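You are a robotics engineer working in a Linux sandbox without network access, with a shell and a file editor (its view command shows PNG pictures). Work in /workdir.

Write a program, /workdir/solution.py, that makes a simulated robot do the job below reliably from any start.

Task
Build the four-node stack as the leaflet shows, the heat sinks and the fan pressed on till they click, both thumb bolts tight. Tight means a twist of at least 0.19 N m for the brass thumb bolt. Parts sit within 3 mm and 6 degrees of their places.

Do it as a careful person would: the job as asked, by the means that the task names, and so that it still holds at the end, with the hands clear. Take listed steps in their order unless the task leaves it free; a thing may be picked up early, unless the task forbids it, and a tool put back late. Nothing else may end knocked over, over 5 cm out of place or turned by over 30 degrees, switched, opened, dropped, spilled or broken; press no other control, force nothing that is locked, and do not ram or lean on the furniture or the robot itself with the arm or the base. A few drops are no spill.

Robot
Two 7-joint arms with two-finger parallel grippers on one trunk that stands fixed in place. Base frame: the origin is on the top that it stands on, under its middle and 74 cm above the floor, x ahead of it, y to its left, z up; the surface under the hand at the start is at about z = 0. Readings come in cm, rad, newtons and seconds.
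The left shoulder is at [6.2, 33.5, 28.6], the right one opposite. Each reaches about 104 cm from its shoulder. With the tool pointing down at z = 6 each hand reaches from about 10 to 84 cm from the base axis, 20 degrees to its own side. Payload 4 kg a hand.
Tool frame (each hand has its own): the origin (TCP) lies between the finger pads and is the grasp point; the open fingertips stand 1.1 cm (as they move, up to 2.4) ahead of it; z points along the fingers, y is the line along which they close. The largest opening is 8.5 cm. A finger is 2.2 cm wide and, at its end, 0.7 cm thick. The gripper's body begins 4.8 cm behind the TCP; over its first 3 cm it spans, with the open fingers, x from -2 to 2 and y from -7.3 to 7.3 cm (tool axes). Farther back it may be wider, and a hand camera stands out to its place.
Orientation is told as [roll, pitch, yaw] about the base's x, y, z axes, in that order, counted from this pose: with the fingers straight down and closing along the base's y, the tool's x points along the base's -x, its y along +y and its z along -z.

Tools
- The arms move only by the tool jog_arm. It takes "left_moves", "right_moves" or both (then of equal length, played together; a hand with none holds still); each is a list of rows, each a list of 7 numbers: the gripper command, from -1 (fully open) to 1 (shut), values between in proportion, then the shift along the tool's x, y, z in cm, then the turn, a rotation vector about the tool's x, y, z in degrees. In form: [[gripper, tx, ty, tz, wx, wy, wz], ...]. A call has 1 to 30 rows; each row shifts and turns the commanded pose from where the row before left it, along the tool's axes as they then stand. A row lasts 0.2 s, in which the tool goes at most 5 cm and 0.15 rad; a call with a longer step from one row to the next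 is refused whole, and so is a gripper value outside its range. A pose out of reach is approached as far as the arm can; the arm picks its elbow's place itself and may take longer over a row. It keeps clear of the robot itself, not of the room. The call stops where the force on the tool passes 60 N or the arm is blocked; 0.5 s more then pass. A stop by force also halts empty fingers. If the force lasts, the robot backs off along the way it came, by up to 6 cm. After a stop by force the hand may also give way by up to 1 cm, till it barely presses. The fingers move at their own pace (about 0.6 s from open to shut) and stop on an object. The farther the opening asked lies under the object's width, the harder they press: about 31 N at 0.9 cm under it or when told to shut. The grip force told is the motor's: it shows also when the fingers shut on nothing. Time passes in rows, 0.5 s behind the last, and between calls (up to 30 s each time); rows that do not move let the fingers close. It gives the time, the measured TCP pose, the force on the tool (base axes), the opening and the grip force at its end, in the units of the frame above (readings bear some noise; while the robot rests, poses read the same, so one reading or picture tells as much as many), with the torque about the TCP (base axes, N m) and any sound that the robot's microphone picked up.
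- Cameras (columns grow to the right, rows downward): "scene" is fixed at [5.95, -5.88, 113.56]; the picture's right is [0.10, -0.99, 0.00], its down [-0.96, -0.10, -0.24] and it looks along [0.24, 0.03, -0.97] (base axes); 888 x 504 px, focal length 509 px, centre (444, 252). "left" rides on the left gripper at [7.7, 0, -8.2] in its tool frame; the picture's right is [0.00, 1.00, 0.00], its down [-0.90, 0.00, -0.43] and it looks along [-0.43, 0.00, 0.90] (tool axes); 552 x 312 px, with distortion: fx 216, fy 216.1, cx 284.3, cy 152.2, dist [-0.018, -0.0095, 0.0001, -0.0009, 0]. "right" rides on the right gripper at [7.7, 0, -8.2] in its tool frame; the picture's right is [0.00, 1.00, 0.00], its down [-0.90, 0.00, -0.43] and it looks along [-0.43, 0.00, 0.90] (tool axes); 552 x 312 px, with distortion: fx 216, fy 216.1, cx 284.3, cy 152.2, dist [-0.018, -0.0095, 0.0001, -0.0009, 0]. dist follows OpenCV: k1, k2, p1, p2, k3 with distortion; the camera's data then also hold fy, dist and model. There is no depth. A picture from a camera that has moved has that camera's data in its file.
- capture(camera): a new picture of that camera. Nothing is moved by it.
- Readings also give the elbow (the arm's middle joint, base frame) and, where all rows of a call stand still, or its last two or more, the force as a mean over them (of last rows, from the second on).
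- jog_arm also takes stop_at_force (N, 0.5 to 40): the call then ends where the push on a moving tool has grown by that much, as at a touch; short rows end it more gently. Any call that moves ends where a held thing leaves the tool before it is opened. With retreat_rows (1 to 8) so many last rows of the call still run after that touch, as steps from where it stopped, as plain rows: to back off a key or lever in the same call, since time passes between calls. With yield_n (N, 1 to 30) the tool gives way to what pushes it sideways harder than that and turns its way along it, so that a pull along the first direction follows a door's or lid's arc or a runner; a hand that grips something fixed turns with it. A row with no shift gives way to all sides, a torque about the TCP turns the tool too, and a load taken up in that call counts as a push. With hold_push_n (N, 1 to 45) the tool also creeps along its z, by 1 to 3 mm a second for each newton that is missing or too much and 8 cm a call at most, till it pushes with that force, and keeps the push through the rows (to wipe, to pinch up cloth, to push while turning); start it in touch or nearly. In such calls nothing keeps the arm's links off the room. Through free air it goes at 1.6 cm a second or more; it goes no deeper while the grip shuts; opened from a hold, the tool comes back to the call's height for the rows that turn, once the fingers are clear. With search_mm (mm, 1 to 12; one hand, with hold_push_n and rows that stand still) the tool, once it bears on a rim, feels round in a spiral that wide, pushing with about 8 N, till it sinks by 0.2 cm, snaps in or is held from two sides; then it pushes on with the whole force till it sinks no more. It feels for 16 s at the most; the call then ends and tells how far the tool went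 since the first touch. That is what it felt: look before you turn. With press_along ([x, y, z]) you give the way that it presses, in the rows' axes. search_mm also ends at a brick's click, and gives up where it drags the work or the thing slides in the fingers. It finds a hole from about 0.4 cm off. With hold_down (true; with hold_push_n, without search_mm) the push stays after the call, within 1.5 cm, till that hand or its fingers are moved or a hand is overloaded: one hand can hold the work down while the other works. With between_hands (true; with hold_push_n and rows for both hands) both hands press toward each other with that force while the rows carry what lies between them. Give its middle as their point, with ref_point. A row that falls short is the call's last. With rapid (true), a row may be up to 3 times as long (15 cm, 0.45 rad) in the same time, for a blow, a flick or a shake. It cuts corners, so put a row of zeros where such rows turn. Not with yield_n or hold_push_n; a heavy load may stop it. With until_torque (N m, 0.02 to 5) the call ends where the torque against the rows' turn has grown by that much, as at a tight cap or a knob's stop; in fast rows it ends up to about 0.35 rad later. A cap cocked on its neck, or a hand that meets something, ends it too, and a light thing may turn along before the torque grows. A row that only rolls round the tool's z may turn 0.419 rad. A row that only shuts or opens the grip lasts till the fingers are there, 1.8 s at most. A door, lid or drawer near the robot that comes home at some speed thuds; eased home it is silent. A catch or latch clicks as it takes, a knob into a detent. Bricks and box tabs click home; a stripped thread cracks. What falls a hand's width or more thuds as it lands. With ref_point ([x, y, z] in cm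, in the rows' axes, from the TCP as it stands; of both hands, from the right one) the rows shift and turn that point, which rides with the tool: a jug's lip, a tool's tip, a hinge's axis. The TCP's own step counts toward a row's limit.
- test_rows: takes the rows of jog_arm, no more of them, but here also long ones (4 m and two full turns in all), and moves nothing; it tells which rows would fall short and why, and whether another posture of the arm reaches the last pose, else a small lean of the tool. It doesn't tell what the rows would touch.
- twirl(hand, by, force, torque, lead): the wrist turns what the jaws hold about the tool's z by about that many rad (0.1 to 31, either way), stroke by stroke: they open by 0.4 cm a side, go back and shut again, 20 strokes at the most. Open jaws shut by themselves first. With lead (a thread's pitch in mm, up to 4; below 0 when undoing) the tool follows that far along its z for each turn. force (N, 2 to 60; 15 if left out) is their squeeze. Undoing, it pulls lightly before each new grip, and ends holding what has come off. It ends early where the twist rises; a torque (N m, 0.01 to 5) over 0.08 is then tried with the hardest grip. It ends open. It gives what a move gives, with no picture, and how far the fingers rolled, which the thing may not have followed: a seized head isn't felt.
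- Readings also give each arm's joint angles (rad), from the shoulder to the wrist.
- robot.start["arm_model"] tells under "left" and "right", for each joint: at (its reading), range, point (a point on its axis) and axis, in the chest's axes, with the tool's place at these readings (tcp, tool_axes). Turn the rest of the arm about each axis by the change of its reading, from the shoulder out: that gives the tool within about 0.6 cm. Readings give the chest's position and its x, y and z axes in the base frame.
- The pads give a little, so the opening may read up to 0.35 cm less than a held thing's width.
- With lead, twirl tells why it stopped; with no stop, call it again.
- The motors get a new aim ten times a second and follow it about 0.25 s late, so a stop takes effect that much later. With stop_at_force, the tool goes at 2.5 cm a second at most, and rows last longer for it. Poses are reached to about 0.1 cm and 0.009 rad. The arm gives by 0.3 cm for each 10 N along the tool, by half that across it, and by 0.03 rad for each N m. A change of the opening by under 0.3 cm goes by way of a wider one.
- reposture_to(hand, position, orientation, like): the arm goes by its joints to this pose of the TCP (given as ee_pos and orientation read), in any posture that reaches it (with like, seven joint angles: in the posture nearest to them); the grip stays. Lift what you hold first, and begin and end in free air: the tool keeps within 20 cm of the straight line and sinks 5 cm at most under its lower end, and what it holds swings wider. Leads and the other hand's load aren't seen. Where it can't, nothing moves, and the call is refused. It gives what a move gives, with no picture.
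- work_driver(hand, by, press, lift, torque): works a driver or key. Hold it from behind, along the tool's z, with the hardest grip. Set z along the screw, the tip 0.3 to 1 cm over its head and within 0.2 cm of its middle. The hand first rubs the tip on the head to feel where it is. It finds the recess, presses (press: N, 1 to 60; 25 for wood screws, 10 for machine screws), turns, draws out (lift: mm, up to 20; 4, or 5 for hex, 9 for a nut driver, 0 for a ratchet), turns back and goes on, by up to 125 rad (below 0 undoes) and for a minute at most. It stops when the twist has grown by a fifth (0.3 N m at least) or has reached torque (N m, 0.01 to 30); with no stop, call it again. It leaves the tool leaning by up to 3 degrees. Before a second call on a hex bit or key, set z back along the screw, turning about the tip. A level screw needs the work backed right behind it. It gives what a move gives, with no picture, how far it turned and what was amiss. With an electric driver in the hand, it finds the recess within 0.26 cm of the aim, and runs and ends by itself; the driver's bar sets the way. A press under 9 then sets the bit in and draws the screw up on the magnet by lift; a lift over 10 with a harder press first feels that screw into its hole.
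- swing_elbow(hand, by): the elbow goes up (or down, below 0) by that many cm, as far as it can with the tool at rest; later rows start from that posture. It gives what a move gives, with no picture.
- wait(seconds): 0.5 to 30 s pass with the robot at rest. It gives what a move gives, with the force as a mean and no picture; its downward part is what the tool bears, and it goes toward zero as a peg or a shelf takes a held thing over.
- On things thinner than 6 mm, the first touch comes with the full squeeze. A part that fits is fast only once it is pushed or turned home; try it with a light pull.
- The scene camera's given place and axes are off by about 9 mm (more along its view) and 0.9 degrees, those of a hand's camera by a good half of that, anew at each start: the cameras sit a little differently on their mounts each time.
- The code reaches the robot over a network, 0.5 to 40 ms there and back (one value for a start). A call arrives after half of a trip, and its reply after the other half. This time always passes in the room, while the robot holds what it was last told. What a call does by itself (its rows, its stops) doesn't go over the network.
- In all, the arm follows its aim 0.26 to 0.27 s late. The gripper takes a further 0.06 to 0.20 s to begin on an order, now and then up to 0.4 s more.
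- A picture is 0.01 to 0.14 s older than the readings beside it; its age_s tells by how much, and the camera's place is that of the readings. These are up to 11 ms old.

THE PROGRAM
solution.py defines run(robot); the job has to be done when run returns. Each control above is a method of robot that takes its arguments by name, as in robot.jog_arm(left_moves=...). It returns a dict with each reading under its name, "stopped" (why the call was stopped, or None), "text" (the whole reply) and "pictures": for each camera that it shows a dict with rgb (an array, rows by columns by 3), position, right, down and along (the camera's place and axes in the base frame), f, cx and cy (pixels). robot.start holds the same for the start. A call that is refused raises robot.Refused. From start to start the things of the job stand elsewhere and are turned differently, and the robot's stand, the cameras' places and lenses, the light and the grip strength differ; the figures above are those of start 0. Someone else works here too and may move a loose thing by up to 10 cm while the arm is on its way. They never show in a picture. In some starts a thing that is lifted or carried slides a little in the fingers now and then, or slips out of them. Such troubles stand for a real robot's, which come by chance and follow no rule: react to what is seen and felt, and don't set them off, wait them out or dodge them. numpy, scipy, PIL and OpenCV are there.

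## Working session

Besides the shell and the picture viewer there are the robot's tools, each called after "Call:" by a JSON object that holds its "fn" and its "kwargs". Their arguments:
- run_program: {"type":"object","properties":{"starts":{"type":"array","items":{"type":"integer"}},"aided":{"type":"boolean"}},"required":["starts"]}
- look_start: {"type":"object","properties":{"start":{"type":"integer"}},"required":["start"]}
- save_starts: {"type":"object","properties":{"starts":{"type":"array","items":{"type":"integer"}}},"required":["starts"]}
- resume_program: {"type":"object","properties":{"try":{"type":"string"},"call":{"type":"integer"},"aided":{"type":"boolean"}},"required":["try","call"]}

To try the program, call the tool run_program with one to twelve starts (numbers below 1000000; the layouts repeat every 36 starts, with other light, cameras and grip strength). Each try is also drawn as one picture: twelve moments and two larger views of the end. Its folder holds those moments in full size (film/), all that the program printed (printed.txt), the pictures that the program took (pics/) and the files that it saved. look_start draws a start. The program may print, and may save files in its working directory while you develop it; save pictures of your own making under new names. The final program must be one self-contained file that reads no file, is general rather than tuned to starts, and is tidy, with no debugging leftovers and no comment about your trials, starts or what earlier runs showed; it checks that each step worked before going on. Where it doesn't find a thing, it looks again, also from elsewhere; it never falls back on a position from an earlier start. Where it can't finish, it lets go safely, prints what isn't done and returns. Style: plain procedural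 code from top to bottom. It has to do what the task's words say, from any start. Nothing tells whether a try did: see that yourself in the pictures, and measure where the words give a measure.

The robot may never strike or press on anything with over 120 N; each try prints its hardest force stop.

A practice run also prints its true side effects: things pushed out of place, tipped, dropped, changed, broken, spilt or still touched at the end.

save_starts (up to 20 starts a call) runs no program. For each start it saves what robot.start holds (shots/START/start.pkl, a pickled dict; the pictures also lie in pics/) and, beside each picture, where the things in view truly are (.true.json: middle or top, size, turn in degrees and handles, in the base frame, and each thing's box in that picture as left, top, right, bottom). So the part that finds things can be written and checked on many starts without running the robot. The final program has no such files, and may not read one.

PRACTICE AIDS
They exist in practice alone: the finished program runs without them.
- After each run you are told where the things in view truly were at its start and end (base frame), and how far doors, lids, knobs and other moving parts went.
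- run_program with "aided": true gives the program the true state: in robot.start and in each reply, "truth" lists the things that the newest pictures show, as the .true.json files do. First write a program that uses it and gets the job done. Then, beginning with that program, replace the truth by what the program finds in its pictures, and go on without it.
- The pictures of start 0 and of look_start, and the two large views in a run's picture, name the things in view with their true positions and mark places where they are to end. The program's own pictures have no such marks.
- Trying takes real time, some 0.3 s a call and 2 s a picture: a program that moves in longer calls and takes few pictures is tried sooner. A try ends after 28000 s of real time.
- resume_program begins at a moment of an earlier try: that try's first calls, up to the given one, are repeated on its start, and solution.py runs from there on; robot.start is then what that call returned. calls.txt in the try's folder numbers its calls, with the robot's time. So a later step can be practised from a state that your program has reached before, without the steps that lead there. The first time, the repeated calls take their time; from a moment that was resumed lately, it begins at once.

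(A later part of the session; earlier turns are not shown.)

```bash
cd /workdir; cat src/55_search.py
```

```text
def laid(kind, rotation):
    """The pose in which a turned thing just touches the bench, with its middle over the origin."""
    hull = placed(MODELS[kind]["hull"], rotation)[0]
    return shift(-hull[-1, 0], -hull[-1, 1], (extents(hull)[:, 2] - hull[:, 2]).max()) @ rotation


def yaws_of(kind, period=None):
    return spaced(0, period or MODELS[kind]["period"], min(np.degrees(0.5 / np.hypot(*MODELS[kind]["hull"][0, 12:14])), 15))


def footprints(field, things, margin):
    """Which cells of the evidence lie under these things."""
    mask = np.zeros(field["maps"].shape[2:], np.uint8)
    signs = np.array(np.meshgrid([-1, 1], [-1, 1], [-1, 1])).reshape(3, 8).T
    for solid in thing_solids(things):
        corners = solid[:3] + (signs * (solid[12:15] + margin)) @ axes_of(solid).T
        cv2.fillConvexPoly(mask, cv2.convexHull(np.round((corners - field["low"]) / CELL)[:, [1, 0]].astype(np.int32)), 1)
    return mask > 0


def tilted_proposals(kind, views, spot, rest, yaws, screens):
    """Poses near a spot and up to 1.6 cm above it in which a thing leans on others."""
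    rests = [shift(0, 0, spot[2]) @ laid(kind, turn(2, way) @ turn(0, tilt) @ turn(2, -way) @ rest)
             for tilt, ways in ((0, 1), (13, 8), (27, 12)) for way in np.arange(ways) * 360 / ways]
    reach = np.linalg.norm(MODELS[kind]["hull"][0, 12:15]) + 2.4
    near = evidence(nearest_views(views, spot, 8), spot - [reach, reach, 0], spot + [reach, reach, 0.65 * reach])
    return proposals(kind, near, rests, yaws, 6, screens, rises=5)


def board_proposals(views, field, screens, others):
    """Boards often lean on other things, so each green patch is searched over tilts and heights as well."""
    green = field["maps"][BEARINGS + PAINTS.index("green"), :7].mean(axis=0)
    green[footprints(field, [thing for thing in others if thing["kind"] in ("green deck", "board")], 0.5)] = 0
    green = cv2.GaussianBlur(green, (0, 0), 7, borderType=cv2.BORDER_CONSTANT)
    peaks = np.argwhere((green == cv2.dilate(green, np.ones((25, 25)))) & (green > 15))
    spots = [field["low"] + CELL * [*cell, 0] for cell in peaks[np.argsort(-green[tuple(peaks.T)])[:6]]]
    return sum((tilted_proposals("board", views, spot, np.eye(4), range(0, 360, 10), screens) for spot in spots), [])


def ranked(kind, tries, views, screens):
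    """Fits each trial pose within its spread; gives scores and poses, the best first."""
    found = []
    for pose, spread in tries:
        showing = nearest_views(views, middle(kind, pose), 6)
        pose, score = fit(kind, pose, showing, screens, spread, rounds=(30, 10, 1))
        found.append((score * min(len(showing) / 2, 1) * (0.95 if spread is LOOSE else 1), pose))
    return sorted(found, key=lambda entry: -entry[0])


def fallen_findings(kind, views, low, high):
    """Scores and poses for a thing that may lie any way up and on top of others, within a rectangle."""
    screens = thing_solids(standing(), "solids")
    under = thing_solids([thing for thing in standing() if thing["kind"] not in ("leaflet", "bolt")])
    under = under[((under[:, :2] > low - 5) & (under[:, :2] < high + 5)).all(axis=1)]
    top = (under[:, 2] + extents(under)[:, 2]).max(initial=0)
    field = evidence(views, [*low, 0], [*high, top + 3.6])
    sides = {"drive": [(0, 0), (0, 90)], "heat sink": [(0, 0), (0, 90), (1, 90)], "fan": [(0, 0), (0, 90), (0, 180)],
             "bolt": [(0, 86)]}.get(kind, [(0, 0), (0, 180)])
    tries = []
    for rest in (laid(kind, turn(*side)) for side in sides):
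        for pose in proposals(kind, field, [rest], range(0, 360, 10), 4, screens, rises=int(top / CELL[2]) + 1):
            hull = placed(MODELS[kind]["hull"], pose)[0]
            spot = np.r_[hull[-1, :2], max((hull[:, 2] - extents(hull)[:, 2]).min() - 1.2, 0)]
            attitude = pose_of([0, 0, 0], pose[:3, :3])
            tries.append((shift(*spot[:2], 0) @ laid(kind, attitude), RESTING))
            tries += [(one, LOOSE) for one in [pose] + tilted_proposals(kind, views, spot, attitude, range(-15, 20, 5), screens)]
    supports, bench = np.vstack([screens, wall_solids()]), solids_of([[-9, -150, -9, 120, 150, 0]])
    found = []
    for score, pose in ranked(kind, tries, views, screens):
        gap, height = [clearance(placed(MODELS[kind]["solids"], pose), solids)[0] for solids in (supports, bench)]
        flat = height < 0.45 and abs(pose[2, :3]).max() > 0.995
        found.append((score * (height > -0.25) * (1 if flat or gap < 0.3 else 0.6), pose))
    return found


def findings(kind, views, field):
    """Scores and poses at which things of a kind may lie within the evidence, the best first."""
    others = standing()
    screens, flat = thing_solids(others, "solids"), [np.eye(4)]
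    if kind == "leaflet":
        poses = proposals(kind, field, [shift(0, 0, 0.55) @ turn(1, 30)], (-1.5, 0, 1.5), 40, screens)
        tries = [(pose, np.array([0.5, 1, 0.1, 1e-5, 0.01, 0.02])) for pose in poses if pose[0, 3] > STATE["back wall"] - 26]
    elif kind == "bolt":
        poses = proposals(kind, field, [shift(0, 0, HOLDER_FLOOR)], [0], 10, screens)
        tries = [(pose, np.array([0.3, 0.3, 0.1, 0.01, 0.01, 1e-5])) for pose in poses]
    elif kind == "holder":
        feet = [thing["pose"][:3, 3] * [1, 1, 0] for thing in others if thing["kind"] == "bolt"]
        tries = [(shift(*(a + b) / 2) @ turn(2, np.degrees(np.arctan2(*(b - a)[1::-1]))), RESTING)
                 for a, b in zip(feet, feet[1:])]
    elif kind == "board":
        poses = board_proposals(views, field, screens, others)
        tries = [(pose, LOOSE) for pose in poses] + [(pose, RESTING) for pose in poses if pose[2, 3] < 0.1]
    else:
        count = {"drive": 45, "heat sink": 16}.get(kind, 5)
        poses = proposals(kind, field, flat, yaws_of(kind), count, screens)
        if kind in ("base", "roof"):
            poses += [pose @ turn(2, 180) for pose in poses]
        if kind == "drive":
            poses += [pose @ shift(0, y, 0) for pose in poses for y in (-0.9, 0.9)]
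            poses += proposals(kind, field, [laid(kind, turn(0, 90))], yaws_of(kind), 6, screens)
            poses += [thing["pose"] @ shift(0, y, 0.5) for thing in others if thing["kind"] == "rack" for y in RACK_SLOTS]
        tries = [(pose, RESTING) for pose in poses]
    return ranked(kind, tries, views, screens)


def of_kind(kind):
    return [thing for thing in THINGS if thing["kind"] == kind]


def accept(kind, number, found):
    """Adds the best findings of a kind to the known things, until there are `number` of them."""
    for score, pose in sorted(found, key=lambda entry: -entry[0]):
        known = of_kind(kind)
        taken = overlaps(kind, pose, thing_solids(known), 0.3) or any(distance(pose, one["pose"]) < 2 for one in known)
        if kind == "leaflet":
            taken = any(distance(pose, one["pose"]) < 42 for one in known)
        if kind not in ("bolt", "holder"):
            taken |= overlaps(kind, pose, thing_solids(standing(), "solids"), 0.2 if kind == "drive" else 0.35)
        if not taken and score > 0.1: LOG("found" if len(known) < number else "  spare", kind, round(score, 2), DESC(pose))  #DEV
        if len(known) < number and score > 0.12 and not taken:
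            THINGS.append({"kind": kind, "pose": pose, "score": score, "seated": False})


def discover(kind, number, views, field):
    accept(kind, number, findings(kind, views, field))


def mark_clutter(field):
    """Whatever is coloured and not a known thing belongs to another job and is kept clear of."""
    kinds = [BEARINGS + PAINTS.index(paint) for paint in ("blue", "green", "red", "wood", "brass")]
    odd = (field["maps"][kinds, 2].sum(axis=0) > 170) & ~footprints(field, THINGS, 1.0)
    rows, columns = np.array(odd.shape) // 12
    share = odd[:rows * 12, :columns * 12].reshape(rows, 12, columns, 12).mean(axis=(1, 3))
    for i, j in np.argwhere(share > 0.2):
        x, y, _ = field["low"] + CELL * [12 * i + 5.5, 12 * j + 5.5, 0]
        if STATE["side wall"] + 65 < y < STATE["side wall"] + 100 and 5 < x < STATE["back wall"] - 20:
            THINGS.append({"kind": "clutter", "pose": shift(x, y, 0), "seated": False})


def bench_evidence(views, height=2.8):
    return evidence(views, [-4, STATE["side wall"], 0], [STATE["back wall"], STATE["side wall"] + 100, height])


def take_stock(views):
    """Finds the leaflets, the fixtures and all parts in the pictures of a survey."""
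    back, side = STATE["back wall"], STATE["side wall"]
    discover("leaflet", 2, views, evidence(views, [back - 28, side, 0], [back - 8, side + 135, 4.4]))
    for view in views:
        del view["open"]
    field = bench_evidence(views, 4.4)
    for kind in (*DECKS, "roof", "fan", "base"):
        discover(kind, 1, views, field)
    calibrate_by_parts([thing for thing in THINGS if thing["kind"] != "leaflet"], views)
    for kind, number in (("mat", 1), ("rack", 1), ("board", 4)):
        discover(kind, number, views, field)
    mark_clutter(field)
    discover("bolt", 2, views, evidence(views, [20, side, 13.8], [back, side + 40, 15.0]))
    field["maps"] = field["maps"][..., :int(78 / CELL[1])]
    for kind, number in (("holder", 1), ("heat sink", 4), ("drive", 4)):
        field["maps"][:, :, footprints(field, THINGS, 0.3)] = 0
        discover(kind, number, views, field)


def first_survey():
    """Surveys the bench from high up and well away from its back, where tall things may stand."""
    views = [make_view(hand, STATE["robot"].start["pictures"][hand]) for hand in HANDS]
    find_walls(views)
    side, STATE["back wall"] = STATE["side wall"], 68
    MODELS["unseen"] = {"hull": solids_of([[44, side, 0, 80, side + 130, 16], [57, side + 19, 0, 80, side + 130, 27]])}
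    THINGS.append({"kind": "unseen", "pose": np.eye(4)})
    views += survey(bench_spots())
    THINGS.clear()
    for hand in HANDS:
        calibrate_by_features(hand, views)
    find_walls(views)
    take_stock(views)


def look_around(point, count, ranges=(24, 30, 37)):
    """Pictures of a point from several sides, by the arm that is at work if it stands well to it."""
    def awkwardness(hand):
        reach = np.linalg.norm(point[:2] - ARMS[hand]["points"][0, :2])
        return max(reach - 62, 0) + max(16 - reach, 0) + 3 * parked(hand) - 30 * bool(ARMS[hand]["load"])
    hand, views = min(HANDS, key=awkwardness), []
    for _ in range(count):
        views += filter(None, [look_at(hand, point, ranges, views)])
    return views


def forget(thing):
    THINGS[:] = [one for one in THINGS if one is not thing]


def search(kind, views, low, high, more=1, fallen=False):
    """Looks for more things of a kind within a rectangle, also in odd poses if one has fallen or none shows well."""
    low, high = np.maximum(low, [-4, STATE["side wall"]]), np.minimum(high, [STATE["back wall"], 150])
    bottom, top = (13.8, 15.0) if kind == "bolt" else (0, 4.4)
    field = evidence(views, [*low, bottom], [*high, top])
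    if kind in ("drive", "heat sink"):
        field["maps"][:, :, footprints(field, standing(), 0.3)] = 0
    found = findings(kind, views, field)
    if fallen or not found or found[0][0] < 0.18:
        found += fallen_findings(kind, views, low, high)
    accept(kind, len(of_kind(kind)) + more, found)


def find_again(thing):
    """Searches around the place where a thing was last known to be."""
    forget(thing)
    spot = middle(thing["kind"], thing["pose"])
    upright_bolt = thing["kind"] == "bolt" and thing["pose"][2, 3] < 1 and thing["pose"][2, 2] > 0.9
    fallen = thing["pose"][2, 3] > 0.7 or thing["pose"][2, 2] < 0.99
    on_stack = np.linalg.norm(spot[:2] - STACK[0]["pose"][:2, 3]) < 10
    spot[2] = top_plate()["pose"][2, 3] if on_stack else 10 * upright_bolt
    search(thing["kind"], look_around(spot, 4 if fallen else 3), spot[:2] - 19, spot[:2] + 19, fallen=fallen)


def read_label(drive):
    """Tells the top of a drive that lies on its side from the two dark gaps between the words of its label."""
    views = look_around(middle("drive", drive["pose"]), 2, (17, 21, 27, 34))
    screens = thing_solids(standing(drive), "solids")
    pose = fit("drive", drive["pose"], views, screens, RESTING / 3, rounds=(6, 1))[0]
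    x, line = DRIVE_SIDE[:, 0], abs(DRIVE_SIDE[:, 2] - 1.1) < 0.25
    pattern = line * sum(side * np.exp(-((x + side * gap) / 0.13) ** 2) for gap in (-0.47, 0.83) for side in (-1, 1))
    upright = sum(weight * (values @ pattern) for values, seen, weight in drive_sides(pose, views, screens) if seen[line].all())
    LOG("label", upright)  #DEV
    drive.update(read=True, pose=pose if upright >= 0 else pose @ shift(0, 0, 2.2) @ turn(1, 180))


def top_plate():
    return next(thing for thing in STACK[::-1] if thing["kind"] in (*DECKS, "base", "roof"))


def move_stack(pose):
    """Lets all parts of the stack follow its top plate to a new pose."""
    change = pose @ inverse(top_plate()["pose"])
    for thing in STACK:
        thing["pose"] = change @ thing["pose"]


def find_stack():
    """Searches for the stack by its top plate, around the place where it stood."""
    kind, before = top_plate()["kind"], top_plate()["pose"]
    spot, screens = before[:3, 3], thing_solids(standing(*STACK), "solids")
    views = look_around(spot, 3)
    field = evidence(views, spot - [20, 20, 0], spot + [20, 20, 3.6])
    poses = proposals(kind, field, [pose_of([0, 0, spot[2]], before[:3, :3])], range(-80, 81, 4), 4, screens)
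    for score, pose in ranked(kind, [(pose, RESTING) for pose in poses], views, screens)[:1]:
        LOG("stack", score, DESC(before), DESC(pose))  #DEV
        if score > 0.12:
            move_stack(pose)
```

```bash
cd /workdir; cat src/60_plan.py
```

```text
# ---------------------------------------------------------------- choosing grasps

PICK_GAP, RELEASE_GAP = 0.8, 0.45   # how much wider than a part the fingers open
LEANS = (0, -10, 10, -20, 20, -32, 32, -45, 45, -56, 56)


def grasps_on(kind, yaw, centre, width, length, top, floors, cost, slides=(0,), leans=LEANS):
    """Grasps on two opposite faces, `width` apart, with the fingers reaching down to one of the `floors`."""
    pad = np.array([[x, 0, finger_reach(width) - z] for x in spaced(-1.1, 1.1, 0.2) for z in spaced(0, 2.4, 0.06)])
    grasps = []
    for rank, floor in enumerate(floors):
        for slide in slides:
            for lean in leans:
                dip = 1.1 * np.sin(np.radians(lean))
                tool = (shift(slide - dip, 0, floor + abs(dip)) @ turn(1, lean)
                        @ pose_of([0, 0, finger_reach(width)], TOOL_DOWN))
                touching = apply(tool, pad)
                share = np.mean((abs(touching[:, 0]) < length / 2) & (touching[:, 2] < top))
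                for flip in (0, 180):
                    pose = shift(*centre, 0) @ turn(2, yaw) @ tool @ turn(2, flip)
                    parts = np.vstack([finger_solids(width + 0.1, width + PICK_GAP), hand_solids(width + PICK_GAP)])
                    if share > 0.06 and clearance(placed(parts, pose), MODELS[kind]["solids"])[0] > 0:
                        grasps.append({"pose": pose, "width": width,
                                       "cost": cost + 0.6 * rank + 0.3 * abs(slide) + (lean / 30) ** 2 + 0.1 / share})
    return grasps


def build_grasps():
    deck = grasps_on(DECKS[0], 0, (0, 3.9), 1.8, 7.8, 1.2, [0.45], 0, (0, -2, 2))
    for x, y in BOLT_HOLES:
        for centre in ((x, y), (-x, y)):
            deck += sum((grasps_on(DECKS[0], yaw, centre, 1.5, 1.5, 2.8, [0.6, 1.35], 3) for yaw in (0, 90)), [])
    grasps = {kind: deck for kind in DECKS}
    grasps["board"] = (grasps_on("board", 0, (3.0, 0.05), 5.2, 1.5, 1.5, [0.35], 0, (0, -0.4, 0.4))
                       + grasps_on("board", 0, (0.3, 0), 5.6, 7, 0.16, [-0.08], 1.5, (0, -1.2), [0])
                       + grasps_on("board", 90, (3.4, 0), 1.9, 5, 1.6, [0.35, 0.8], 0.8, (0, -1, 1)))
    grasps["drive"] = (grasps_on("drive", 0, (0, 0), 1.1, 7, 2.2, [1.1, 1.45], 0, (0, -2, 2))
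                       + grasps_on("drive", 90, (0, 0), 7, 1.1, 2.2, [0.2, 1.1], 1.5, (0, -1.15, 1.15)))
    grasps["heat sink"] = (grasps_on("heat sink", 90, (0, 0), 2.8, 2.2, 1.3, [0.45, 0.15], 0)
                           + grasps_on("heat sink", 0, (0, 0), 2.2, 2.8, 1.3, [0.45, 0.15], 0.4))
    grasps["roof"] = sum((grasps_on("roof", yaw, (0, 0), 5.68, 5.68, 1.1, [0.43], 0) for yaw in (0, 90)), [])
    grasps["fan"] = grasps_on("fan", 0, (0, 0), 5, 5, 2, [1.0], 0, (0, -1.2, 1.2))
    grasps["bolt"] = grasps_on("bolt", 0, (0, 0), KNOB_WIDTH, 2.2, KNOB_TOP, [KNOB_BOTTOM - 0.3, KNOB_BOTTOM], 0, (0, -0.6, 0.6))
    for kind, some in grasps.items():
        MODELS[kind]["grasps"] = [dict(grasp, pose=twin @ grasp["pose"]) for twin in twins(kind, np.eye(4)) for grasp in some]


def lifted(tools, height):
    """Tool poses raised as steeply as the fingers can slide off what lies between them."""
    raised = np.array(tools)
    closing = raised[..., :3, 1]
    raised[..., :3, 3] += height * unit([0, 0, 1] - closing * closing[..., 2:])
    return raised


def grasp_costs(hand, tools, widths, gap, rise, others):
    """What it costs to come down to each tool pose (infinite if blocked or out of reach), and the postures above."""
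    joints, found = postures(hand, *[lifted(tools, height) for height in (rise, rise / 2, -0.4)])
    found &= (tools[:, 2, 2] < -0.45) & (abs(tools[:, 2, 1]) < 0.65)
    knobs = [solids_of([np.tile(middle("bolt", one["pose"]), 2)], radius=1.25) for one in others if one["kind"] == "bolt"]
    room = np.vstack([thing_solids(others, "solids"), *knobs, wall_solids(), robot_solids(hand, False)])
    bench = solids_of([[-9, -150, -9, 120, 150, -0.15]])
    costs = np.full(len(tools), np.inf)
    for width in np.unique(widths[found]):
        mine = found & (widths == width)
        fingers, body = finger_solids(width, width + gap), hand_solids(width + gap)
        near = np.min([clearance(placed(fingers, lifted(tools[mine], height)), room, 0.4) for height in (0, 2)], axis=0)
        far = np.min([clearance(placed(body, lifted(tools[mine], height)), np.vstack([room, bench]), 2.0)
                      for height in (0, rise / 2, rise)], axis=0)
        free = (near > 0.03) & (far > 0.4) & (clearance(placed(fingers, tools[mine]), bench) > 0)
        costs[mine] = np.where(free, 12 * (0.4 - near) ** 2 + 0.8 * (2.0 - far), np.inf)
    slack = (ARMS[hand]["limits"] - abs(joints)).min(axis=(0, 2))
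    return costs + 3 * np.maximum(0.3 - slack, 0) + abs(joints[0, :, 2]), joints[0]


def rise_of(kind, pose):
    """How high above this pose a part is clear of what it sits in."""
    if kind != "bolt" or pose[2, 2] < 0.9:
        return 5.0
    return ROD_LENGTH + 1.7 if np.linalg.norm(pose[:2, 3] - STACK[0]["pose"][:2, 3]) < 7.4 else 6.0


def miss_costs(tools):
    """Tool poses like those that have failed before are tried later."""
    return sum(0.8 * alike(tools, missed, 3, 180) + 2 * alike(tools, missed, 1, 12) for missed in MISSES)


def cheapest(plans):
    return min(plans, key=lambda plan: plan["cost"], default={"cost": 30})


def plan_picks(thing, skew=(0, 0)):
    """The ways to grasp a thing and lift it, the cheapest first.

    With a `skew` (yaw and roll in degrees) the hand comes askew, and the squeeze turns the thing in line.
    """
    kind, others = thing["kind"], standing(thing)
    above = [shift(0, 0, height) @ thing["pose"] for height in (0.7, 1.5, 2.5)]
    loose = [one for one in others if "grasps" in MODELS[one["kind"]] and not one["seated"]]
    if clearance(placed(MODELS[kind]["solids"], above), thing_solids(loose, "solids")).min() < -0.15:
        return []
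    grasps = MODELS[kind]["grasps"]
    poses, widths, own = [np.array([grasp[key] for grasp in grasps]) for key in ("pose", "width", "cost")]
    yaw, roll = np.radians(skew)
    gap, picks = PICK_GAP + 2.4 * abs(np.sin(yaw)) + abs(roll), thing["pose"] @ poses
    tips = picks[:, :3, 3] + 2 * picks[:, :3, 2]
    rolls = Rotation.from_rotvec(roll * unit(np.cross(picks[:, :3, 1], [0, 0, 1]))).as_matrix()
    picks[:, :3, :3] = turns(2, yaw) @ rolls @ picks[:, :3, :3]
    picks[:, :3, 3] = tips - 2 * picks[:, :3, 2] + [0, 0, 0.3 * abs(roll)]
    plans = []
    for hand in HANDS:
        costs, starts = grasp_costs(hand, picks, widths, gap, rise_of(kind, thing["pose"]), others)
        costs += own + miss_costs(picks) + 3 * abs(yaw) + 6 * abs(roll)
        plans += [{"thing": thing, "hand": hand, "grasp": grasps[i], "tool": picks[i], "opening": widths[i] + gap,
                   "posture": starts[i], "cost": costs[i]} for i in np.flatnonzero(np.isfinite(costs) & (widths + gap < 8.5))]
    return sorted(plans, key=lambda plan: plan["cost"])


def plan_move(picks, goals, job):
    """Extends ways to pick a thing up into ways to carry it to one of the goal poses."""
    plans = []
    for hand in HANDS:
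        mine = [pick for pick in picks if pick["hand"] == hand][:720 // max(len(goals), 1)]
        if not mine or not goals:
            continue
        thing = mine[0]["thing"]
        tools = (np.array(goals)[:, None] @ [pick["grasp"]["pose"] for pick in mine]).reshape(-1, 4, 4)
        pairs = [(goal, pick) for goal in goals for pick in mine]
        widths = np.array([pick["grasp"]["width"] for _, pick in pairs])
        costs, ends = grasp_costs(hand, tools, widths, RELEASE_GAP, rise_of(thing["kind"], goals[0]), standing(thing))
        costs += [pick["cost"] + 0.1 * abs(end - pick["posture"]).max() for (_, pick), end in zip(pairs, ends)]
        for i in np.argsort(costs)[:min(np.isfinite(costs).sum(), 4)]:
            plans.append(dict(pairs[i][1], job=job, goal=pairs[i][0], arrival=ends[i], cost=costs[i]))
    return plans


def free_places(thing):
    """Poses on bare spots of the bench, or for a bolt in its holder, where a thing can be put down to be grasped anew."""
    if thing["kind"] == "bolt":
        holes = [holder["pose"] @ shift(x, 0, HOLDER_FLOOR) for holder in of_kind("holder") for x in (-2.5, 2.5)]
        return [hole for hole in holes if all(one is thing or distance(hole, one["pose"]) > 1 for one in of_kind("bolt"))]
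    side, hull = STATE["side wall"], MODELS[thing["kind"]]["hull"]
    room = np.vstack([thing_solids(standing(thing)), wall_solids(), robot_solids("left", False)])
    poses = np.array([shift(x, y, 0) @ turn(2, yaw) for x, y, yaw in
                      RANDOM.uniform([10, side + 8, 0], [STATE["back wall"] - 24, side + 82, 360], (3000, 3))])
    space = clearance(placed(hull, poses), room, 3.0)
    cramped = np.maximum(28 - np.linalg.norm(poses[:, :2, 3] - ARMS["right"]["points"][0, :2], axis=1), 0)
    space -= 0.075 * cramped * (space > 1)
    return [poses[i] for i in np.argsort(-space, kind="stable")[:60] if space[i] > 0.5]


def supposing(thing, pose, judge):
    """What `judge` says of a thing if it lay in another pose."""
    here, thing["pose"] = thing["pose"], pose
    verdict = judge(thing)
    thing["pose"] = here
    return verdict


def plan_detour(thing, seat=None):
    """Ways to put a thing down upright on a free spot, from which it can be grasped well for its seat."""
    goals = free_places(thing)
    most = np.array({"heat sink": (45, 0), "drive": (30, 35), "bolt": (0, 0)}.get(thing["kind"], (30, 10)))
    plans = plan_move(plan_picks(thing), goals, "detour")
    for count in range(150 * most.any()):
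        if cheapest(plans)["cost"] < 4 + count / 15:
            break
        skew = most * RANDOM.uniform(-1, 1, 2) * [count % 5 != 4, count % 2 == 0 and count > 20]
        plans += plan_move(plan_picks(thing, skew), goals, "detour")
    plans = sorted(plans, key=lambda plan: plan["cost"])[:10]
    for plan in plans * (seat is not None):
        plan["cost"] += 2 + supposing(thing, plan["goal"], lambda one: cheapest(plan_move(plan_picks(one), [seat], "seat")))["cost"]
    return plans


def pick_cost(thing):
    return cheapest([pick for yaw in (0, -20, 20, -40, 40) for pick in plan_picks(thing, (yaw, 0))[:1]])["cost"]


def pushing_tools(spot, heading, count=400):
    """Random poses of the shut fingers a little behind a spot, with a flat side toward it, and their costs."""
    along, across, back = RANDOM.uniform([-45, -35, 1.1], [45, 35, 2.4], (count, 3)).T
    rotations = (turns(2, np.radians(heading)) @ turns(1, np.radians(along)) @ turns(0, np.radians(across))
                 @ turns(2, np.pi / 2 * RANDOM.integers(4, size=count)) @ TOOL_DOWN)
    tips = spot - back[:, None] * turn(2, heading)[:3, 0]
    tips[:, 2] += abs(rotations[:, 2]) @ [1.1, 0.75, 0]
    tools = np.array([pose_of(tip, rotation) for tip, rotation in zip(tips, rotations)])
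    return tools @ shift(0, 0, -finger_reach(0)), (along / 35) ** 2 + (across / 25) ** 2


def plan_push(thing, lengths, onward):
    """Ways to shove a thing over the bench with shut fingers; `onward` tells what it costs to go on from there."""
    kind, here, others = thing["kind"], thing["pose"], standing(thing)
    hull = placed(MODELS[kind]["hull"], here)[0, -1:]
    room = np.vstack([thing_solids(others, "solids"), wall_solids(), robot_solids("left", False)])
    plans = []
    for heading in range(0, 360, 10):
        way = turn(2, heading)[:3, 0]
        spot = hull[0, :3] + ray_depths(hull[0, :3], way[None], hull)[0, 0] * way - [0, 0, extents(hull)[0, 2] - 0.15]
        tools, own = pushing_tools(spot, heading)
        squareness = abs(way @ axes_of(hull[0])).max()
        own += miss_costs(tools) + squareness * np.sqrt(1.0001 - squareness ** 2) * np.linalg.norm(hull[0, 12:15])
        for hand in HANDS:
            costs, starts = grasp_costs(hand, tools, 0 * own, 0, 5.0, standing())
            for length in lengths:
                path = [shift(*way * run + [0, 0, 0.1]) @ here for run in np.linspace(0, length, 9)]
                space = clearance(placed(MODELS[kind]["hull"], path), room, 0.5)
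                usable = np.flatnonzero(np.isfinite(costs))
                if not len(usable) or (space < space[0] - 0.05).any():
                    break
                runs = length + (spot - (tools @ shift(0, 0, finger_reach(0)))[usable, :3, 3]) @ way - 0.9
                ends = np.array([shift(*way * run) for run in runs]) @ tools[usable]
                later, joints = grasp_costs(hand, ends, 0 * runs, 0, 5.0, others)
                costs[usable] = np.where(abs(joints - starts[usable]).max(axis=1) < 0.7, np.maximum(costs[usable], later), np.inf)
                best = np.argmin((costs + own)[usable])
                plans.append({"job": "push", "thing": thing, "hand": hand, "tool": tools[usable[best]], "opening": 0,
                              "posture": starts[usable[best]], "stroke": way * runs[best], "goal": shift(*way * length) @ here,
                              "cost": (costs + own)[usable[best]] + 0.15 * length + 4})
    plans = [plan for plan in sorted(plans, key=lambda plan: plan["cost"])[:60] if np.isfinite(plan["cost"])]
    for plan in plans:
        plan["cost"] += supposing(thing, plan["goal"], onward)
    return plans


def plan_strokes(hole, others):
    """Clockwise strokes with which a hand can turn the bolt in a hole, straight from above."""
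    grasp = pose_of([0, 0, KNOB_BOTTOM + 0.1 + finger_reach(KNOB_WIDTH)], TOOL_DOWN)
    tools = np.array([shift(*hole[:3, 3]) @ turn(2, -yaw) @ grasp for yaw in range(0, 510, 10)])
    plans = []
    for hand in HANDS:
        costs, joints = grasp_costs(hand, tools, np.full(len(tools), KNOB_WIDTH), 1.0, 4.0, others)
        for first in range(36):
            for last in range(first + 1, first + 16):
                if np.isinf(costs[[first, last]]).any() or abs(joints[last] - joints[last - 1]).max() > 0.25:
                    break
                plans.append({"hand": hand, "tool": tools[first], "posture": joints[first], "angle": 10 * (last - first),
                              "cost": costs[first:last + 1].max() + 30 / (last - first)})
    return [plan for plan in plans if plan["angle"] >= 40]


def stroke_cost(base):
    """What it will cost to tighten both bolts of a stack built on this base."""
    height = BASE_HEIGHT + len(DECKS) * DECK_HEIGHT + 1.0 - ROD_LENGTH
    return sum(cheapest(plan_strokes(base["pose"] @ shift(*hole, height), of_kind("leaflet")))["cost"] for hole in BOLT_HOLES)


def seat_of(kind):
    """The seated part on which the next part of a kind goes, and its pose on that part."""
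    deck = next((thing for thing in STACK[::-1] if thing["kind"] in DECKS), STACK[0])
    latest = {thing["kind"]: thing for thing in STACK}
    if kind == "board":
        return deck, shift(0, -1.7, 0.8)
    if kind == "drive":
        return deck, shift(0, 3.9, 0.3)
    if kind == "heat sink":
        return latest["board"], shift(-1.2, 0, 0.34)
    if kind == "fan":
        return latest["roof"], shift(0, 0, 0.3)
    if kind == "bolt":
        first_taken = "bolt" in latest and step_between(latest["roof"]["pose"], latest["bolt"]["pose"])[0] < 0
        return latest["roof"], shift(*BOLT_HOLES[int(first_taken)], 1.0 - ROD_LENGTH + THREAD_LENGTH)
    return deck, shift(0, 0, BASE_HEIGHT if deck is STACK[0] else DECK_HEIGHT)


def next_plans(kind):
    """Ways to bring a part of a kind nearer to its seat: straight there, by a free spot, by a push or by clearing around it."""
    support, offset = seat_of(kind)
    seat = support["pose"] @ offset
    loose = [thing for thing in THINGS if "grasps" in MODELS[thing["kind"]] and not thing["seated"]]
    wanted = [thing for thing in loose if thing["kind"] == kind]
    plans = [plan for thing in wanted for plan in plan_move(plan_picks(thing), [seat], "seat")]
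    if cheapest(plans)["cost"] > 4.5:
        plans += [plan for thing in wanted for plan in plan_detour(thing, seat)]
    if cheapest(plans)["cost"] > 11:
        plans += [plan for thing in wanted if rise_of(kind, thing["pose"]) == 5
                  for plan in plan_push(thing, (3, 6, 9, 12), pick_cost)]
    if cheapest(plans)["cost"] >= 30:
        plans += [plan for thing in loose if thing["kind"] not in (kind, "bolt")
                  and any(distance(thing["pose"], one["pose"]) < 10 for one in wanted) for plan in plan_detour(thing)]
    for plan in plans:
        plan["cost"] += 20 * max(0.18 - plan["thing"]["score"], 0)
    return plans
```

```bash
cd /workdir; cat src/70_handle.py src/80_job.py
```

```text
# ---------------------------------------------------------------- picking and placing

SEAT_DEPTHS = {"drive": 0.9, "heat sink": 0.24, "fan": 0.8}
CLICKING = ("heat sink", "fan")


def screens_for(*things):
    return thing_solids([one for one in THINGS if not any(one is thing for thing in things)], "solids")


def let_go(hand):
    """Opens the fingers a little and draws them up and away."""
    arm = ARMS[hand]
    arm["load"]["pose"] = tool_pose(hand) @ arm["load"]["in hand"]
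    set_opening(hand, max(arm["load"]["width"], reading(hand, "opening")) + RELEASE_GAP)
    arm["load"] = None
    move_line(hand, lifted(arm["aim"], 5.0), 1.0, stop_at_force=15)


def approach(plan):
    """Brings the fingers down beside a thing, after a last look that it is still there; tells whether they got there."""
    thing, hand, kind = plan["thing"], plan["hand"], plan["thing"]["kind"]
    set_opening(hand, plan["opening"])
    if not travel(hand, plan["posture"]):
        return False
    above = ARMS[hand]["aim"]
    pose, score = fit(kind, thing["pose"], [take_view(hand)], screens_for(thing), RESTING / 3, rounds=(6, 1))
    if kind == "bolt" and pose[2, 2] > 0.9:
        pose = shift(*(pose - thing["pose"])[:3, 3]) @ thing["pose"]
    LOG("last look", kind, round(score, 2), step_between(thing["pose"], pose) * [10, 10, 10, 57, 57, 57])  #DEV
    if score < 0.08 or not same_pose(kind, pose, thing["pose"], 0.3, 6):
        if not alike(MISSES, plan["tool"], 4, 180).any():
            return False
        pose = thing["pose"]
    tool, thing["pose"] = pose @ inverse(thing["pose"]) @ plan["tool"], pose
    move_line(hand, tool, 0.5, stop_at_force=6)
    if distance(tool_pose(hand), tool) < 0.35:
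        return True
    move_line(hand, above, 1.0)
    return False


def push(plan):
    """Shoves a thing along the bench; tells whether the fingers went all the way."""
    hand = plan["hand"]
    if not approach(plan):
        return False
    done = move_line(hand, shift(*plan["stroke"]) @ ARMS[hand]["aim"], 0.4,
                     stop_at_force=25 if plan["thing"]["kind"] == "base" else 6)
    move_line(hand, shift(*-0.6 * unit(plan["stroke"])) @ ARMS[hand]["aim"], 0.5)
    move_line(hand, lifted(ARMS[hand]["aim"], 5.0), 1.0, stop_at_force=15)
    return done


def pick_up(plan):
    """Grasps a thing and lifts it; tells whether the hand then holds it."""
    thing, hand, width = plan["thing"], plan["hand"], plan["grasp"]["width"]
    arm, rise = ARMS[hand], rise_of(thing["kind"], thing["pose"])
    if not approach(plan):
        return False
    tool, tip = arm["aim"], shift(0, 0, 2)
    offset = step_between(tool_pose(hand) @ tip, thing["pose"] @ plan["grasp"]["pose"] @ tip) * [1, 0, 1, 0, 1, 0]
    thing["in hand"] = tip @ nudge(offset) @ inverse(plan["grasp"]["pose"] @ tip)
    thing["width"], arm["load"] = width, thing
    if width - 0.4 < set_opening(hand, 0) < plan["opening"] - 0.5:
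        move_line(hand, lifted(tool, rise), 0.5, stop_at_force=15)
        if load_lost(hand) or distance(tool_pose(hand), tool) > rise - 1:
            return not load_lost(hand)
        move_line(hand, tool, 0.5, stop_at_force=6)
    set_opening(hand, plan["opening"])
    arm["load"] = None
    move_line(hand, lifted(tool, rise), 1.0)
    return False


def check_load(hand, view):
    """Measures how the load sits in the fingers, where it may have slid down and turned."""
    load = ARMS[hand]["load"]
    kind, pads = load["kind"], view["tool"] @ shift(0, 0, 1.8)
    tight, wide = np.array([0.06, 0.04, 0.03, 0.005, 0.01, 0.01]), np.array([0.2, 0.04, 0.15, 0.01, 0.08, 0.01])
    if kind in ("heat sink", "drive", "bolt"):
        wide = tight * [1, 1, 4, 1, 1, 1]
    pose, score = fit(kind, load["pose"], [view], thing_solids([]), tight, pads, (6, 1))
    slid, slid_score = max((fit(kind, shift(0, 0, -drop) @ load["pose"], [view], thing_solids([]), wide, pads, (30, 10, 1))
                            for drop in (0.1, 0.35, 0.6, 0.85)), key=lambda entry: entry[1])
    LOG("in hand", round(score, 2), step_between(pads, pose @ inverse(load["pose"]) @ pads) * [10, 10, 10, 57, 57, 57], round(slid_score, 2), step_between(pads, slid @ inverse(load["pose"]) @ pads) * [10, 10, 10, 57, 57, 57], "SLID" * int(slid_score > 1.25 * score))  #DEV
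    load["pose"] = slid if slid_score > 1.25 * score else pose
    load["in hand"] = inverse(view["tool"]) @ load["pose"]


def check_plate(view):
    """The pose of the stack's top plate in a picture; None if the stack has moved off and had to be searched for."""
    plate = top_plate()
    pose, score = fit(plate["kind"], plate["pose"], [view], screens_for(plate), RESTING / 3, rounds=(10, 1))
    LOG("support", plate["kind"], round(score, 2), step_between(plate["pose"], pose) * [10, 10, 10, 57, 57, 57])  #DEV
    if score < 0.1:
        find_stack()
        return None
    if plate is STACK[0] or not same_pose(plate["kind"], pose, plate["pose"], 0.25, 2):
        move_stack(pose)
    return pose


def measured_seat(kind, plate_pose, view):
    """Where the next part has to go. Plates are set halfway toward the stack's axis, so that the bolt holes stay in line."""
    support, offset = seat_of(kind)
    pose = plate_pose @ inverse(top_plate()["pose"]) @ support["pose"]
    if kind in (*DECKS, "roof"):
        pose = support["pose"] @ nudge(step_between(support["pose"], pose) / 2)
    if kind == "heat sink":
        pose = fit("board", pose, [view], screens_for(support), RESTING / 4, rounds=(6, 1))[0]
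    return pose @ offset


def heard_snap():
    return "snap" in STATE["reply"]["text"].partition("heard")[2]


def set_down(hand, tool, start, force):
    """Lowers the load from `start` cm above a tool pose until it bears; tells how much too high it stays."""
    if move_line(hand, lifted(tool, start), 1.0, stop_at_force=6):
        move_line(hand, lifted(tool, -0.5), 0.15, stop_at_force=force)
    LOG("down", (tool_pose(hand) - tool)[:3, 3] * 10)  #DEV
    return tool_pose(hand)[2, 3] - tool[2, 3]


def spiral(number):
    """Small level shifts that cover a growing disc evenly."""
    return shift(*0.06 * np.sqrt(number) * np.array([np.cos(2.4 * number), np.sin(2.4 * number), 0]))


def insert(hand, goal):
    """Feels the load into its seat, trying all around the measured place; tells whether it went in."""
    load = ARMS[hand]["load"]
    tool, depth = goal @ inverse(load["in hand"]), SEAT_DEPTHS.get(load["kind"], 0.6)
    heights = [depth]
    for number in range(14):
        heights.append(set_down(hand, spiral(number) @ tool, max(heights) + 0.4, 4))
        sunk = heights[-1] < max(0.3 * depth, max(heights[1:]) - 0.85 * depth)
        if load["kind"] in CLICKING:
            if sunk and not heard_snap():
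                move_line(hand, lifted(ARMS[hand]["aim"], -1), 0.1, stop_at_force=14)
            sunk = heard_snap()
        if load_lost(hand) or heights[-1] > depth + 1:
            break
        if sunk:
            move_line(hand, lifted(ARMS[hand]["aim"], -0.6), 0.1, stop_at_force=4)
            return True
        move_line(hand, lifted(ARMS[hand]["aim"], max(heights) + 0.3 - heights[-1]), 1.0)
    return False


def insert_bolt(hand, goal):
    """Feeds a bolt down its hole, feeling around wherever its tip meets a rim; tells whether it went to the bottom."""
    tool, height, number = goal @ inverse(ARMS[hand]["load"]["in hand"]), rise_of("bolt", goal) - 1.6, 0
    while number < 30 and not load_lost(hand):
        reached = set_down(hand, spiral(number) @ tool, height + 0.4, 2.5)
        if reached < 0.3:
            return not load_lost(hand)
        if reached < height - 2.2:
            tool, height, number = spiral(number) @ tool, reached, 0
        number += 1
        move_line(hand, lifted(ARMS[hand]["aim"], max(height - reached, 0) + 0.3), 1.0)
    return False


def sits_well(hand, thing, goal):
    """Whether the part that the hand has just let go of is seen in its seat, if need be from more sides."""
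    views = [take_view(hand)]
    for more, spread in ((0, RESTING / 3), (2, LOOSE / 3)):
        views += look_around(middle(thing["kind"], goal), more)
        pose, score = fit(thing["kind"], goal, views, screens_for(thing), spread, rounds=(10, 1))
        LOG("after", thing["kind"], round(score, 2), step_between(goal, pose) * [10, 10, 10, 57, 57, 57])  #DEV
        if score > (0.1 if more else 0.17) and same_pose(thing["kind"], pose, goal, 0.25, 4):
            return True
    return False


def seat_load(plan):
    """Carries the load to the stack, sets it in its seat and lets go; tells whether it sits there."""
    thing, hand, kind = plan["thing"], plan["hand"], plan["thing"]["kind"]
    for _ in range(2):
        if not travel(hand, plan["arrival"]):
            return False
        view = take_view(hand)
        plate_pose = None if load_lost(hand) else check_plate(view)
        if plate_pose is None:
            return False
        check_load(hand, view)
        goal = measured_seat(kind, plate_pose, view)
        if insert_bolt(hand, goal) if kind == "bolt" else insert(hand, goal):
            let_go(hand)
            return kind in (*CLICKING, "bolt") or sits_well(hand, thing, goal)
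        move_line(hand, lifted(ARMS[hand]["aim"], view["tool"][2, 3] - tool_pose(hand)[2, 3]), 0.5, stop_at_force=15)
    return False


def set_aside(hand, goals=()):
    """Puts the load down at one of the goals or else on any free spot; failing that, on what is right below it."""
    load = ARMS[hand]["load"]
    for places in filter(None, (goals, free_places(load))):
        tools = np.array([twin for place in places for twin in twins(load["kind"], place)]) @ inverse(load["in hand"])
        costs, joints = grasp_costs(hand, tools, np.full(len(tools), load["width"]), RELEASE_GAP,
                                    rise_of(load["kind"], places[0]), standing())
        best = np.argmin(costs + 0.3 * abs(joints - reading(hand, "joint angles")).max(axis=1))
        if np.isfinite(costs[best]) and not load_lost(hand) and travel(hand, joints[best]):
            if load["kind"] == "bolt":
                insert_bolt(hand, tools[best] @ load["in hand"])
            else:
                set_down(hand, tools[best], 1.5, 3)
            break
    else:
        if not load_lost(hand):
            move_line(hand, shift(0, 0, 2.5 - tool_pose(hand)[2, 3]) @ ARMS[hand]["aim"], 0.5, stop_at_force=3)
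    let_go(hand)


def carry_out(plan):
    """Pushes, moves or seats a thing as planned, and leaves the hand empty; tells whether that worked."""
    if plan["job"] == "push":
        return push(plan)
    worked = pick_up(plan) and (plan["job"] == "detour" or seat_load(plan))
    if ARMS[plan["hand"]]["load"]:
        set_aside(plan["hand"], [plan["goal"]] * (plan["job"] == "detour"))
    return worked


def install(kind):
    """Puts the next part of a kind on the stack; tells whether it is there."""
    surveys = 0
    for _ in range(14):
        for drive in of_kind(kind) * (kind == "drive"):
            if abs(drive["pose"][2, 1]) > 0.7 and "read" not in drive:
                read_label(drive)
        plans = next_plans(kind)
        if cheapest(plans)["cost"] >= 30 and surveys < 2:
            surveys += 1
            THINGS[:] = [thing for thing in THINGS if thing["kind"] != kind or thing["seated"]]
            search(kind, survey(bench_spots(3.0 * surveys)), [-99, -199], [199, STATE["side wall"] + 90],
                   more=ORDER.count(kind) - len(of_kind(kind)))
            continue
        if not plans:
            break
        plan = cheapest(plans)
        LOG("PLAN", kind, plan["job"], plan["thing"]["kind"] * (plan["thing"]["kind"] != kind), plan["hand"], round(plan["cost"], 1), DESC(plan["thing"]["pose"]), "tool", DESC(inverse(plan["thing"]["pose"]) @ plan["tool"]), round(plan["opening"], 1), plan.get("stroke", ""))  #DEV
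        if not carry_out(plan):
            LOG("MISS")  #DEV
            MISSES.append(plan["tool"])
        elif plan["job"] == "seat":
            support, offset = seat_of(kind)
            plan["thing"].update(seated=True, pose=support["pose"] @ offset)
            STACK.append(plan["thing"])
            return True
        find_again(plan["thing"])
    return False


# ---------------------------------------------------------------- the bolts

RUNNING_TORQUE, FINAL_TORQUE = 0.1, 0.25   # N m; the task asks for at least 0.19


def make_room():
    """Shoves the bare base away from the robot's column if no hand could turn a bolt where it stands."""
    for _ in range(3):
        cost = stroke_cost(STACK[0])
        plans = [plan for plan in plan_push(STACK[0], (1.5, 3, 4.5), stroke_cost) if plan["cost"] < cost] if cost > 14 else []
        LOG("ROOM", cost, cheapest(plans)["cost"], cheapest(plans).get("stroke"))  #DEV
        if not plans:
            return
        if not push(cheapest(plans)):
            MISSES.append(cheapest(plans)["tool"])
        find_stack()


def turn_down(hand, start, angle):
    """Turns a knob stroke by stroke, held lightly while it runs free; tells whether it twice bore the final torque."""
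    turned, firm, holds = 0.0, False, 0
    whole_thread = 360 * THREAD_LENGTH / THREAD_PITCH
    for _ in range(150):
        move_line(hand, start, 3.5)
        set_opening(hand, 0 if firm else KNOB_WIDTH - 0.4)
        stroke = 40 if firm else angle
        end = start @ turn(2, stroke) @ shift(0, 0, THREAD_PITCH * stroke / 360)
        move_line(hand, end, 0.6 if firm else 3.5, until_torque=FINAL_TORQUE if firm else RUNNING_TORQUE)
        resisted = "torque" in (STATE["reply"]["stopped"] or "")
        turned += np.degrees(step_between(start, tool_pose(hand))[5])
        LOG("stroke", round(turned), firm, resisted, reading(hand, "ft_force"), reading(hand, "finger_force"))  #DEV
        holds = holds + 1 if firm and resisted else 0
        firm = resisted or turned > 1.15 * whole_thread
        set_opening(hand, KNOB_WIDTH + 1.0)
        if holds == 2 or turned > 1.4 * whole_thread:
            break
    move_line(hand, start, 3.5)
    return holds == 2


def knob_offset(bolt, hole, view):
    """How far a bolt's knob is seen from where it sits when screwed home, as a shift."""
    spread = np.array([0.05, 0.05, 0.15, 1e-5, 1e-5, 1e-5])
    fits = [fit("bolt", shift(0, 0, rise) @ hole, [view], screens_for(bolt), spread, rounds=(10, 1)) for rise in (0, THREAD_LENGTH)]
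    LOG("knob", *[((pose - hole)[:3, 3] * 10, round(score, 2)) for pose, score in fits])  #DEV
    return (max(fits, key=lambda entry: entry[1])[0] - hole)[:3, 3]


def tighten(bolt):
    """Screws a bolt that stands in its hole down to the final torque; tells whether it is then tight and home."""
    home = inverse(top_plate()["pose"]) @ shift(0, 0, -THREAD_LENGTH) @ bolt["pose"]
    for _ in range(3):
        plans = plan_strokes(top_plate()["pose"] @ home, standing(bolt))
        if not plans:
            return False
        plan = min(plans, key=lambda one: one["cost"] + np.sum(miss_costs(one["tool"])))
        hand = plan["hand"]
        LOG("TIGHTEN", hand, plan["angle"], plan["cost"], plan["posture"])  #DEV
        MISSES.append(plan["tool"])
        set_opening(hand, KNOB_WIDTH + 1.0)
        view = take_view(hand) if travel(hand, plan["posture"]) else None
        roof = check_plate(view) if view else None
        if roof is None:
            continue
        start = plan["tool"].copy()
        start[:2, 3] = (roof @ home)[:2, 3] + knob_offset(bolt, roof @ home, view)[:2]
        move_line(hand, lifted(start, 3.0))
        tight = move_line(hand, start, 0.5, stop_at_force=5) and turn_down(hand, start, plan["angle"])
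        move_line(hand, lifted(start, 4.0), 1.0)
        if tight and knob_offset(bolt, roof @ home, take_view(hand))[2] < 0.6 * THREAD_LENGTH:
            return True
    return False


# ---------------------------------------------------------------- the job

def build(undone):
    """Works through the list of steps and strikes out each one that is done."""
    first_survey()
    for attempt in (1, 2):
        if not of_kind("base"):
            search("base", survey(bench_spots(3.0 * attempt)), [-99, -199], [199, STATE["side wall"] + 90])
    if not of_kind("base"):
        return
    STACK.extend(of_kind("base"))
    STACK[0]["seated"] = True
    make_room()
    for kind in ORDER:
        if not install(kind):
            return
        undone.remove(f"fit the {kind}")
    for bolt in [thing for thing in STACK if thing["kind"] == "bolt"]:
        if tighten(bolt):
            undone.remove("tighten a bolt")


def run(robot):
    for collection in (STATE, ARMS, THINGS, STACK, MISSES):
        collection.clear()
    STATE.update(robot=robot, reply=robot.start)
    for hand in HANDS:
        learn_arm(hand)
    build_part_models()
    build_fixture_models()
    build_grasps()
    undone = [f"fit the {kind}" for kind in ORDER] + ["tighten a bolt"] * 2
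    try:
        build(undone)
    except robot.Refused as refusal:
        print("The robot refused a call:", refusal)
    for hand in sorted(HANDS, key=parked):
        if ARMS[hand]["load"]:
            set_aside(hand)
        park(hand)
    print("Not done: " + ", ".join(undone) if undone else "The stack is built and both bolts are tight.")
    LOG("RESULT", undone)  #DEV
```

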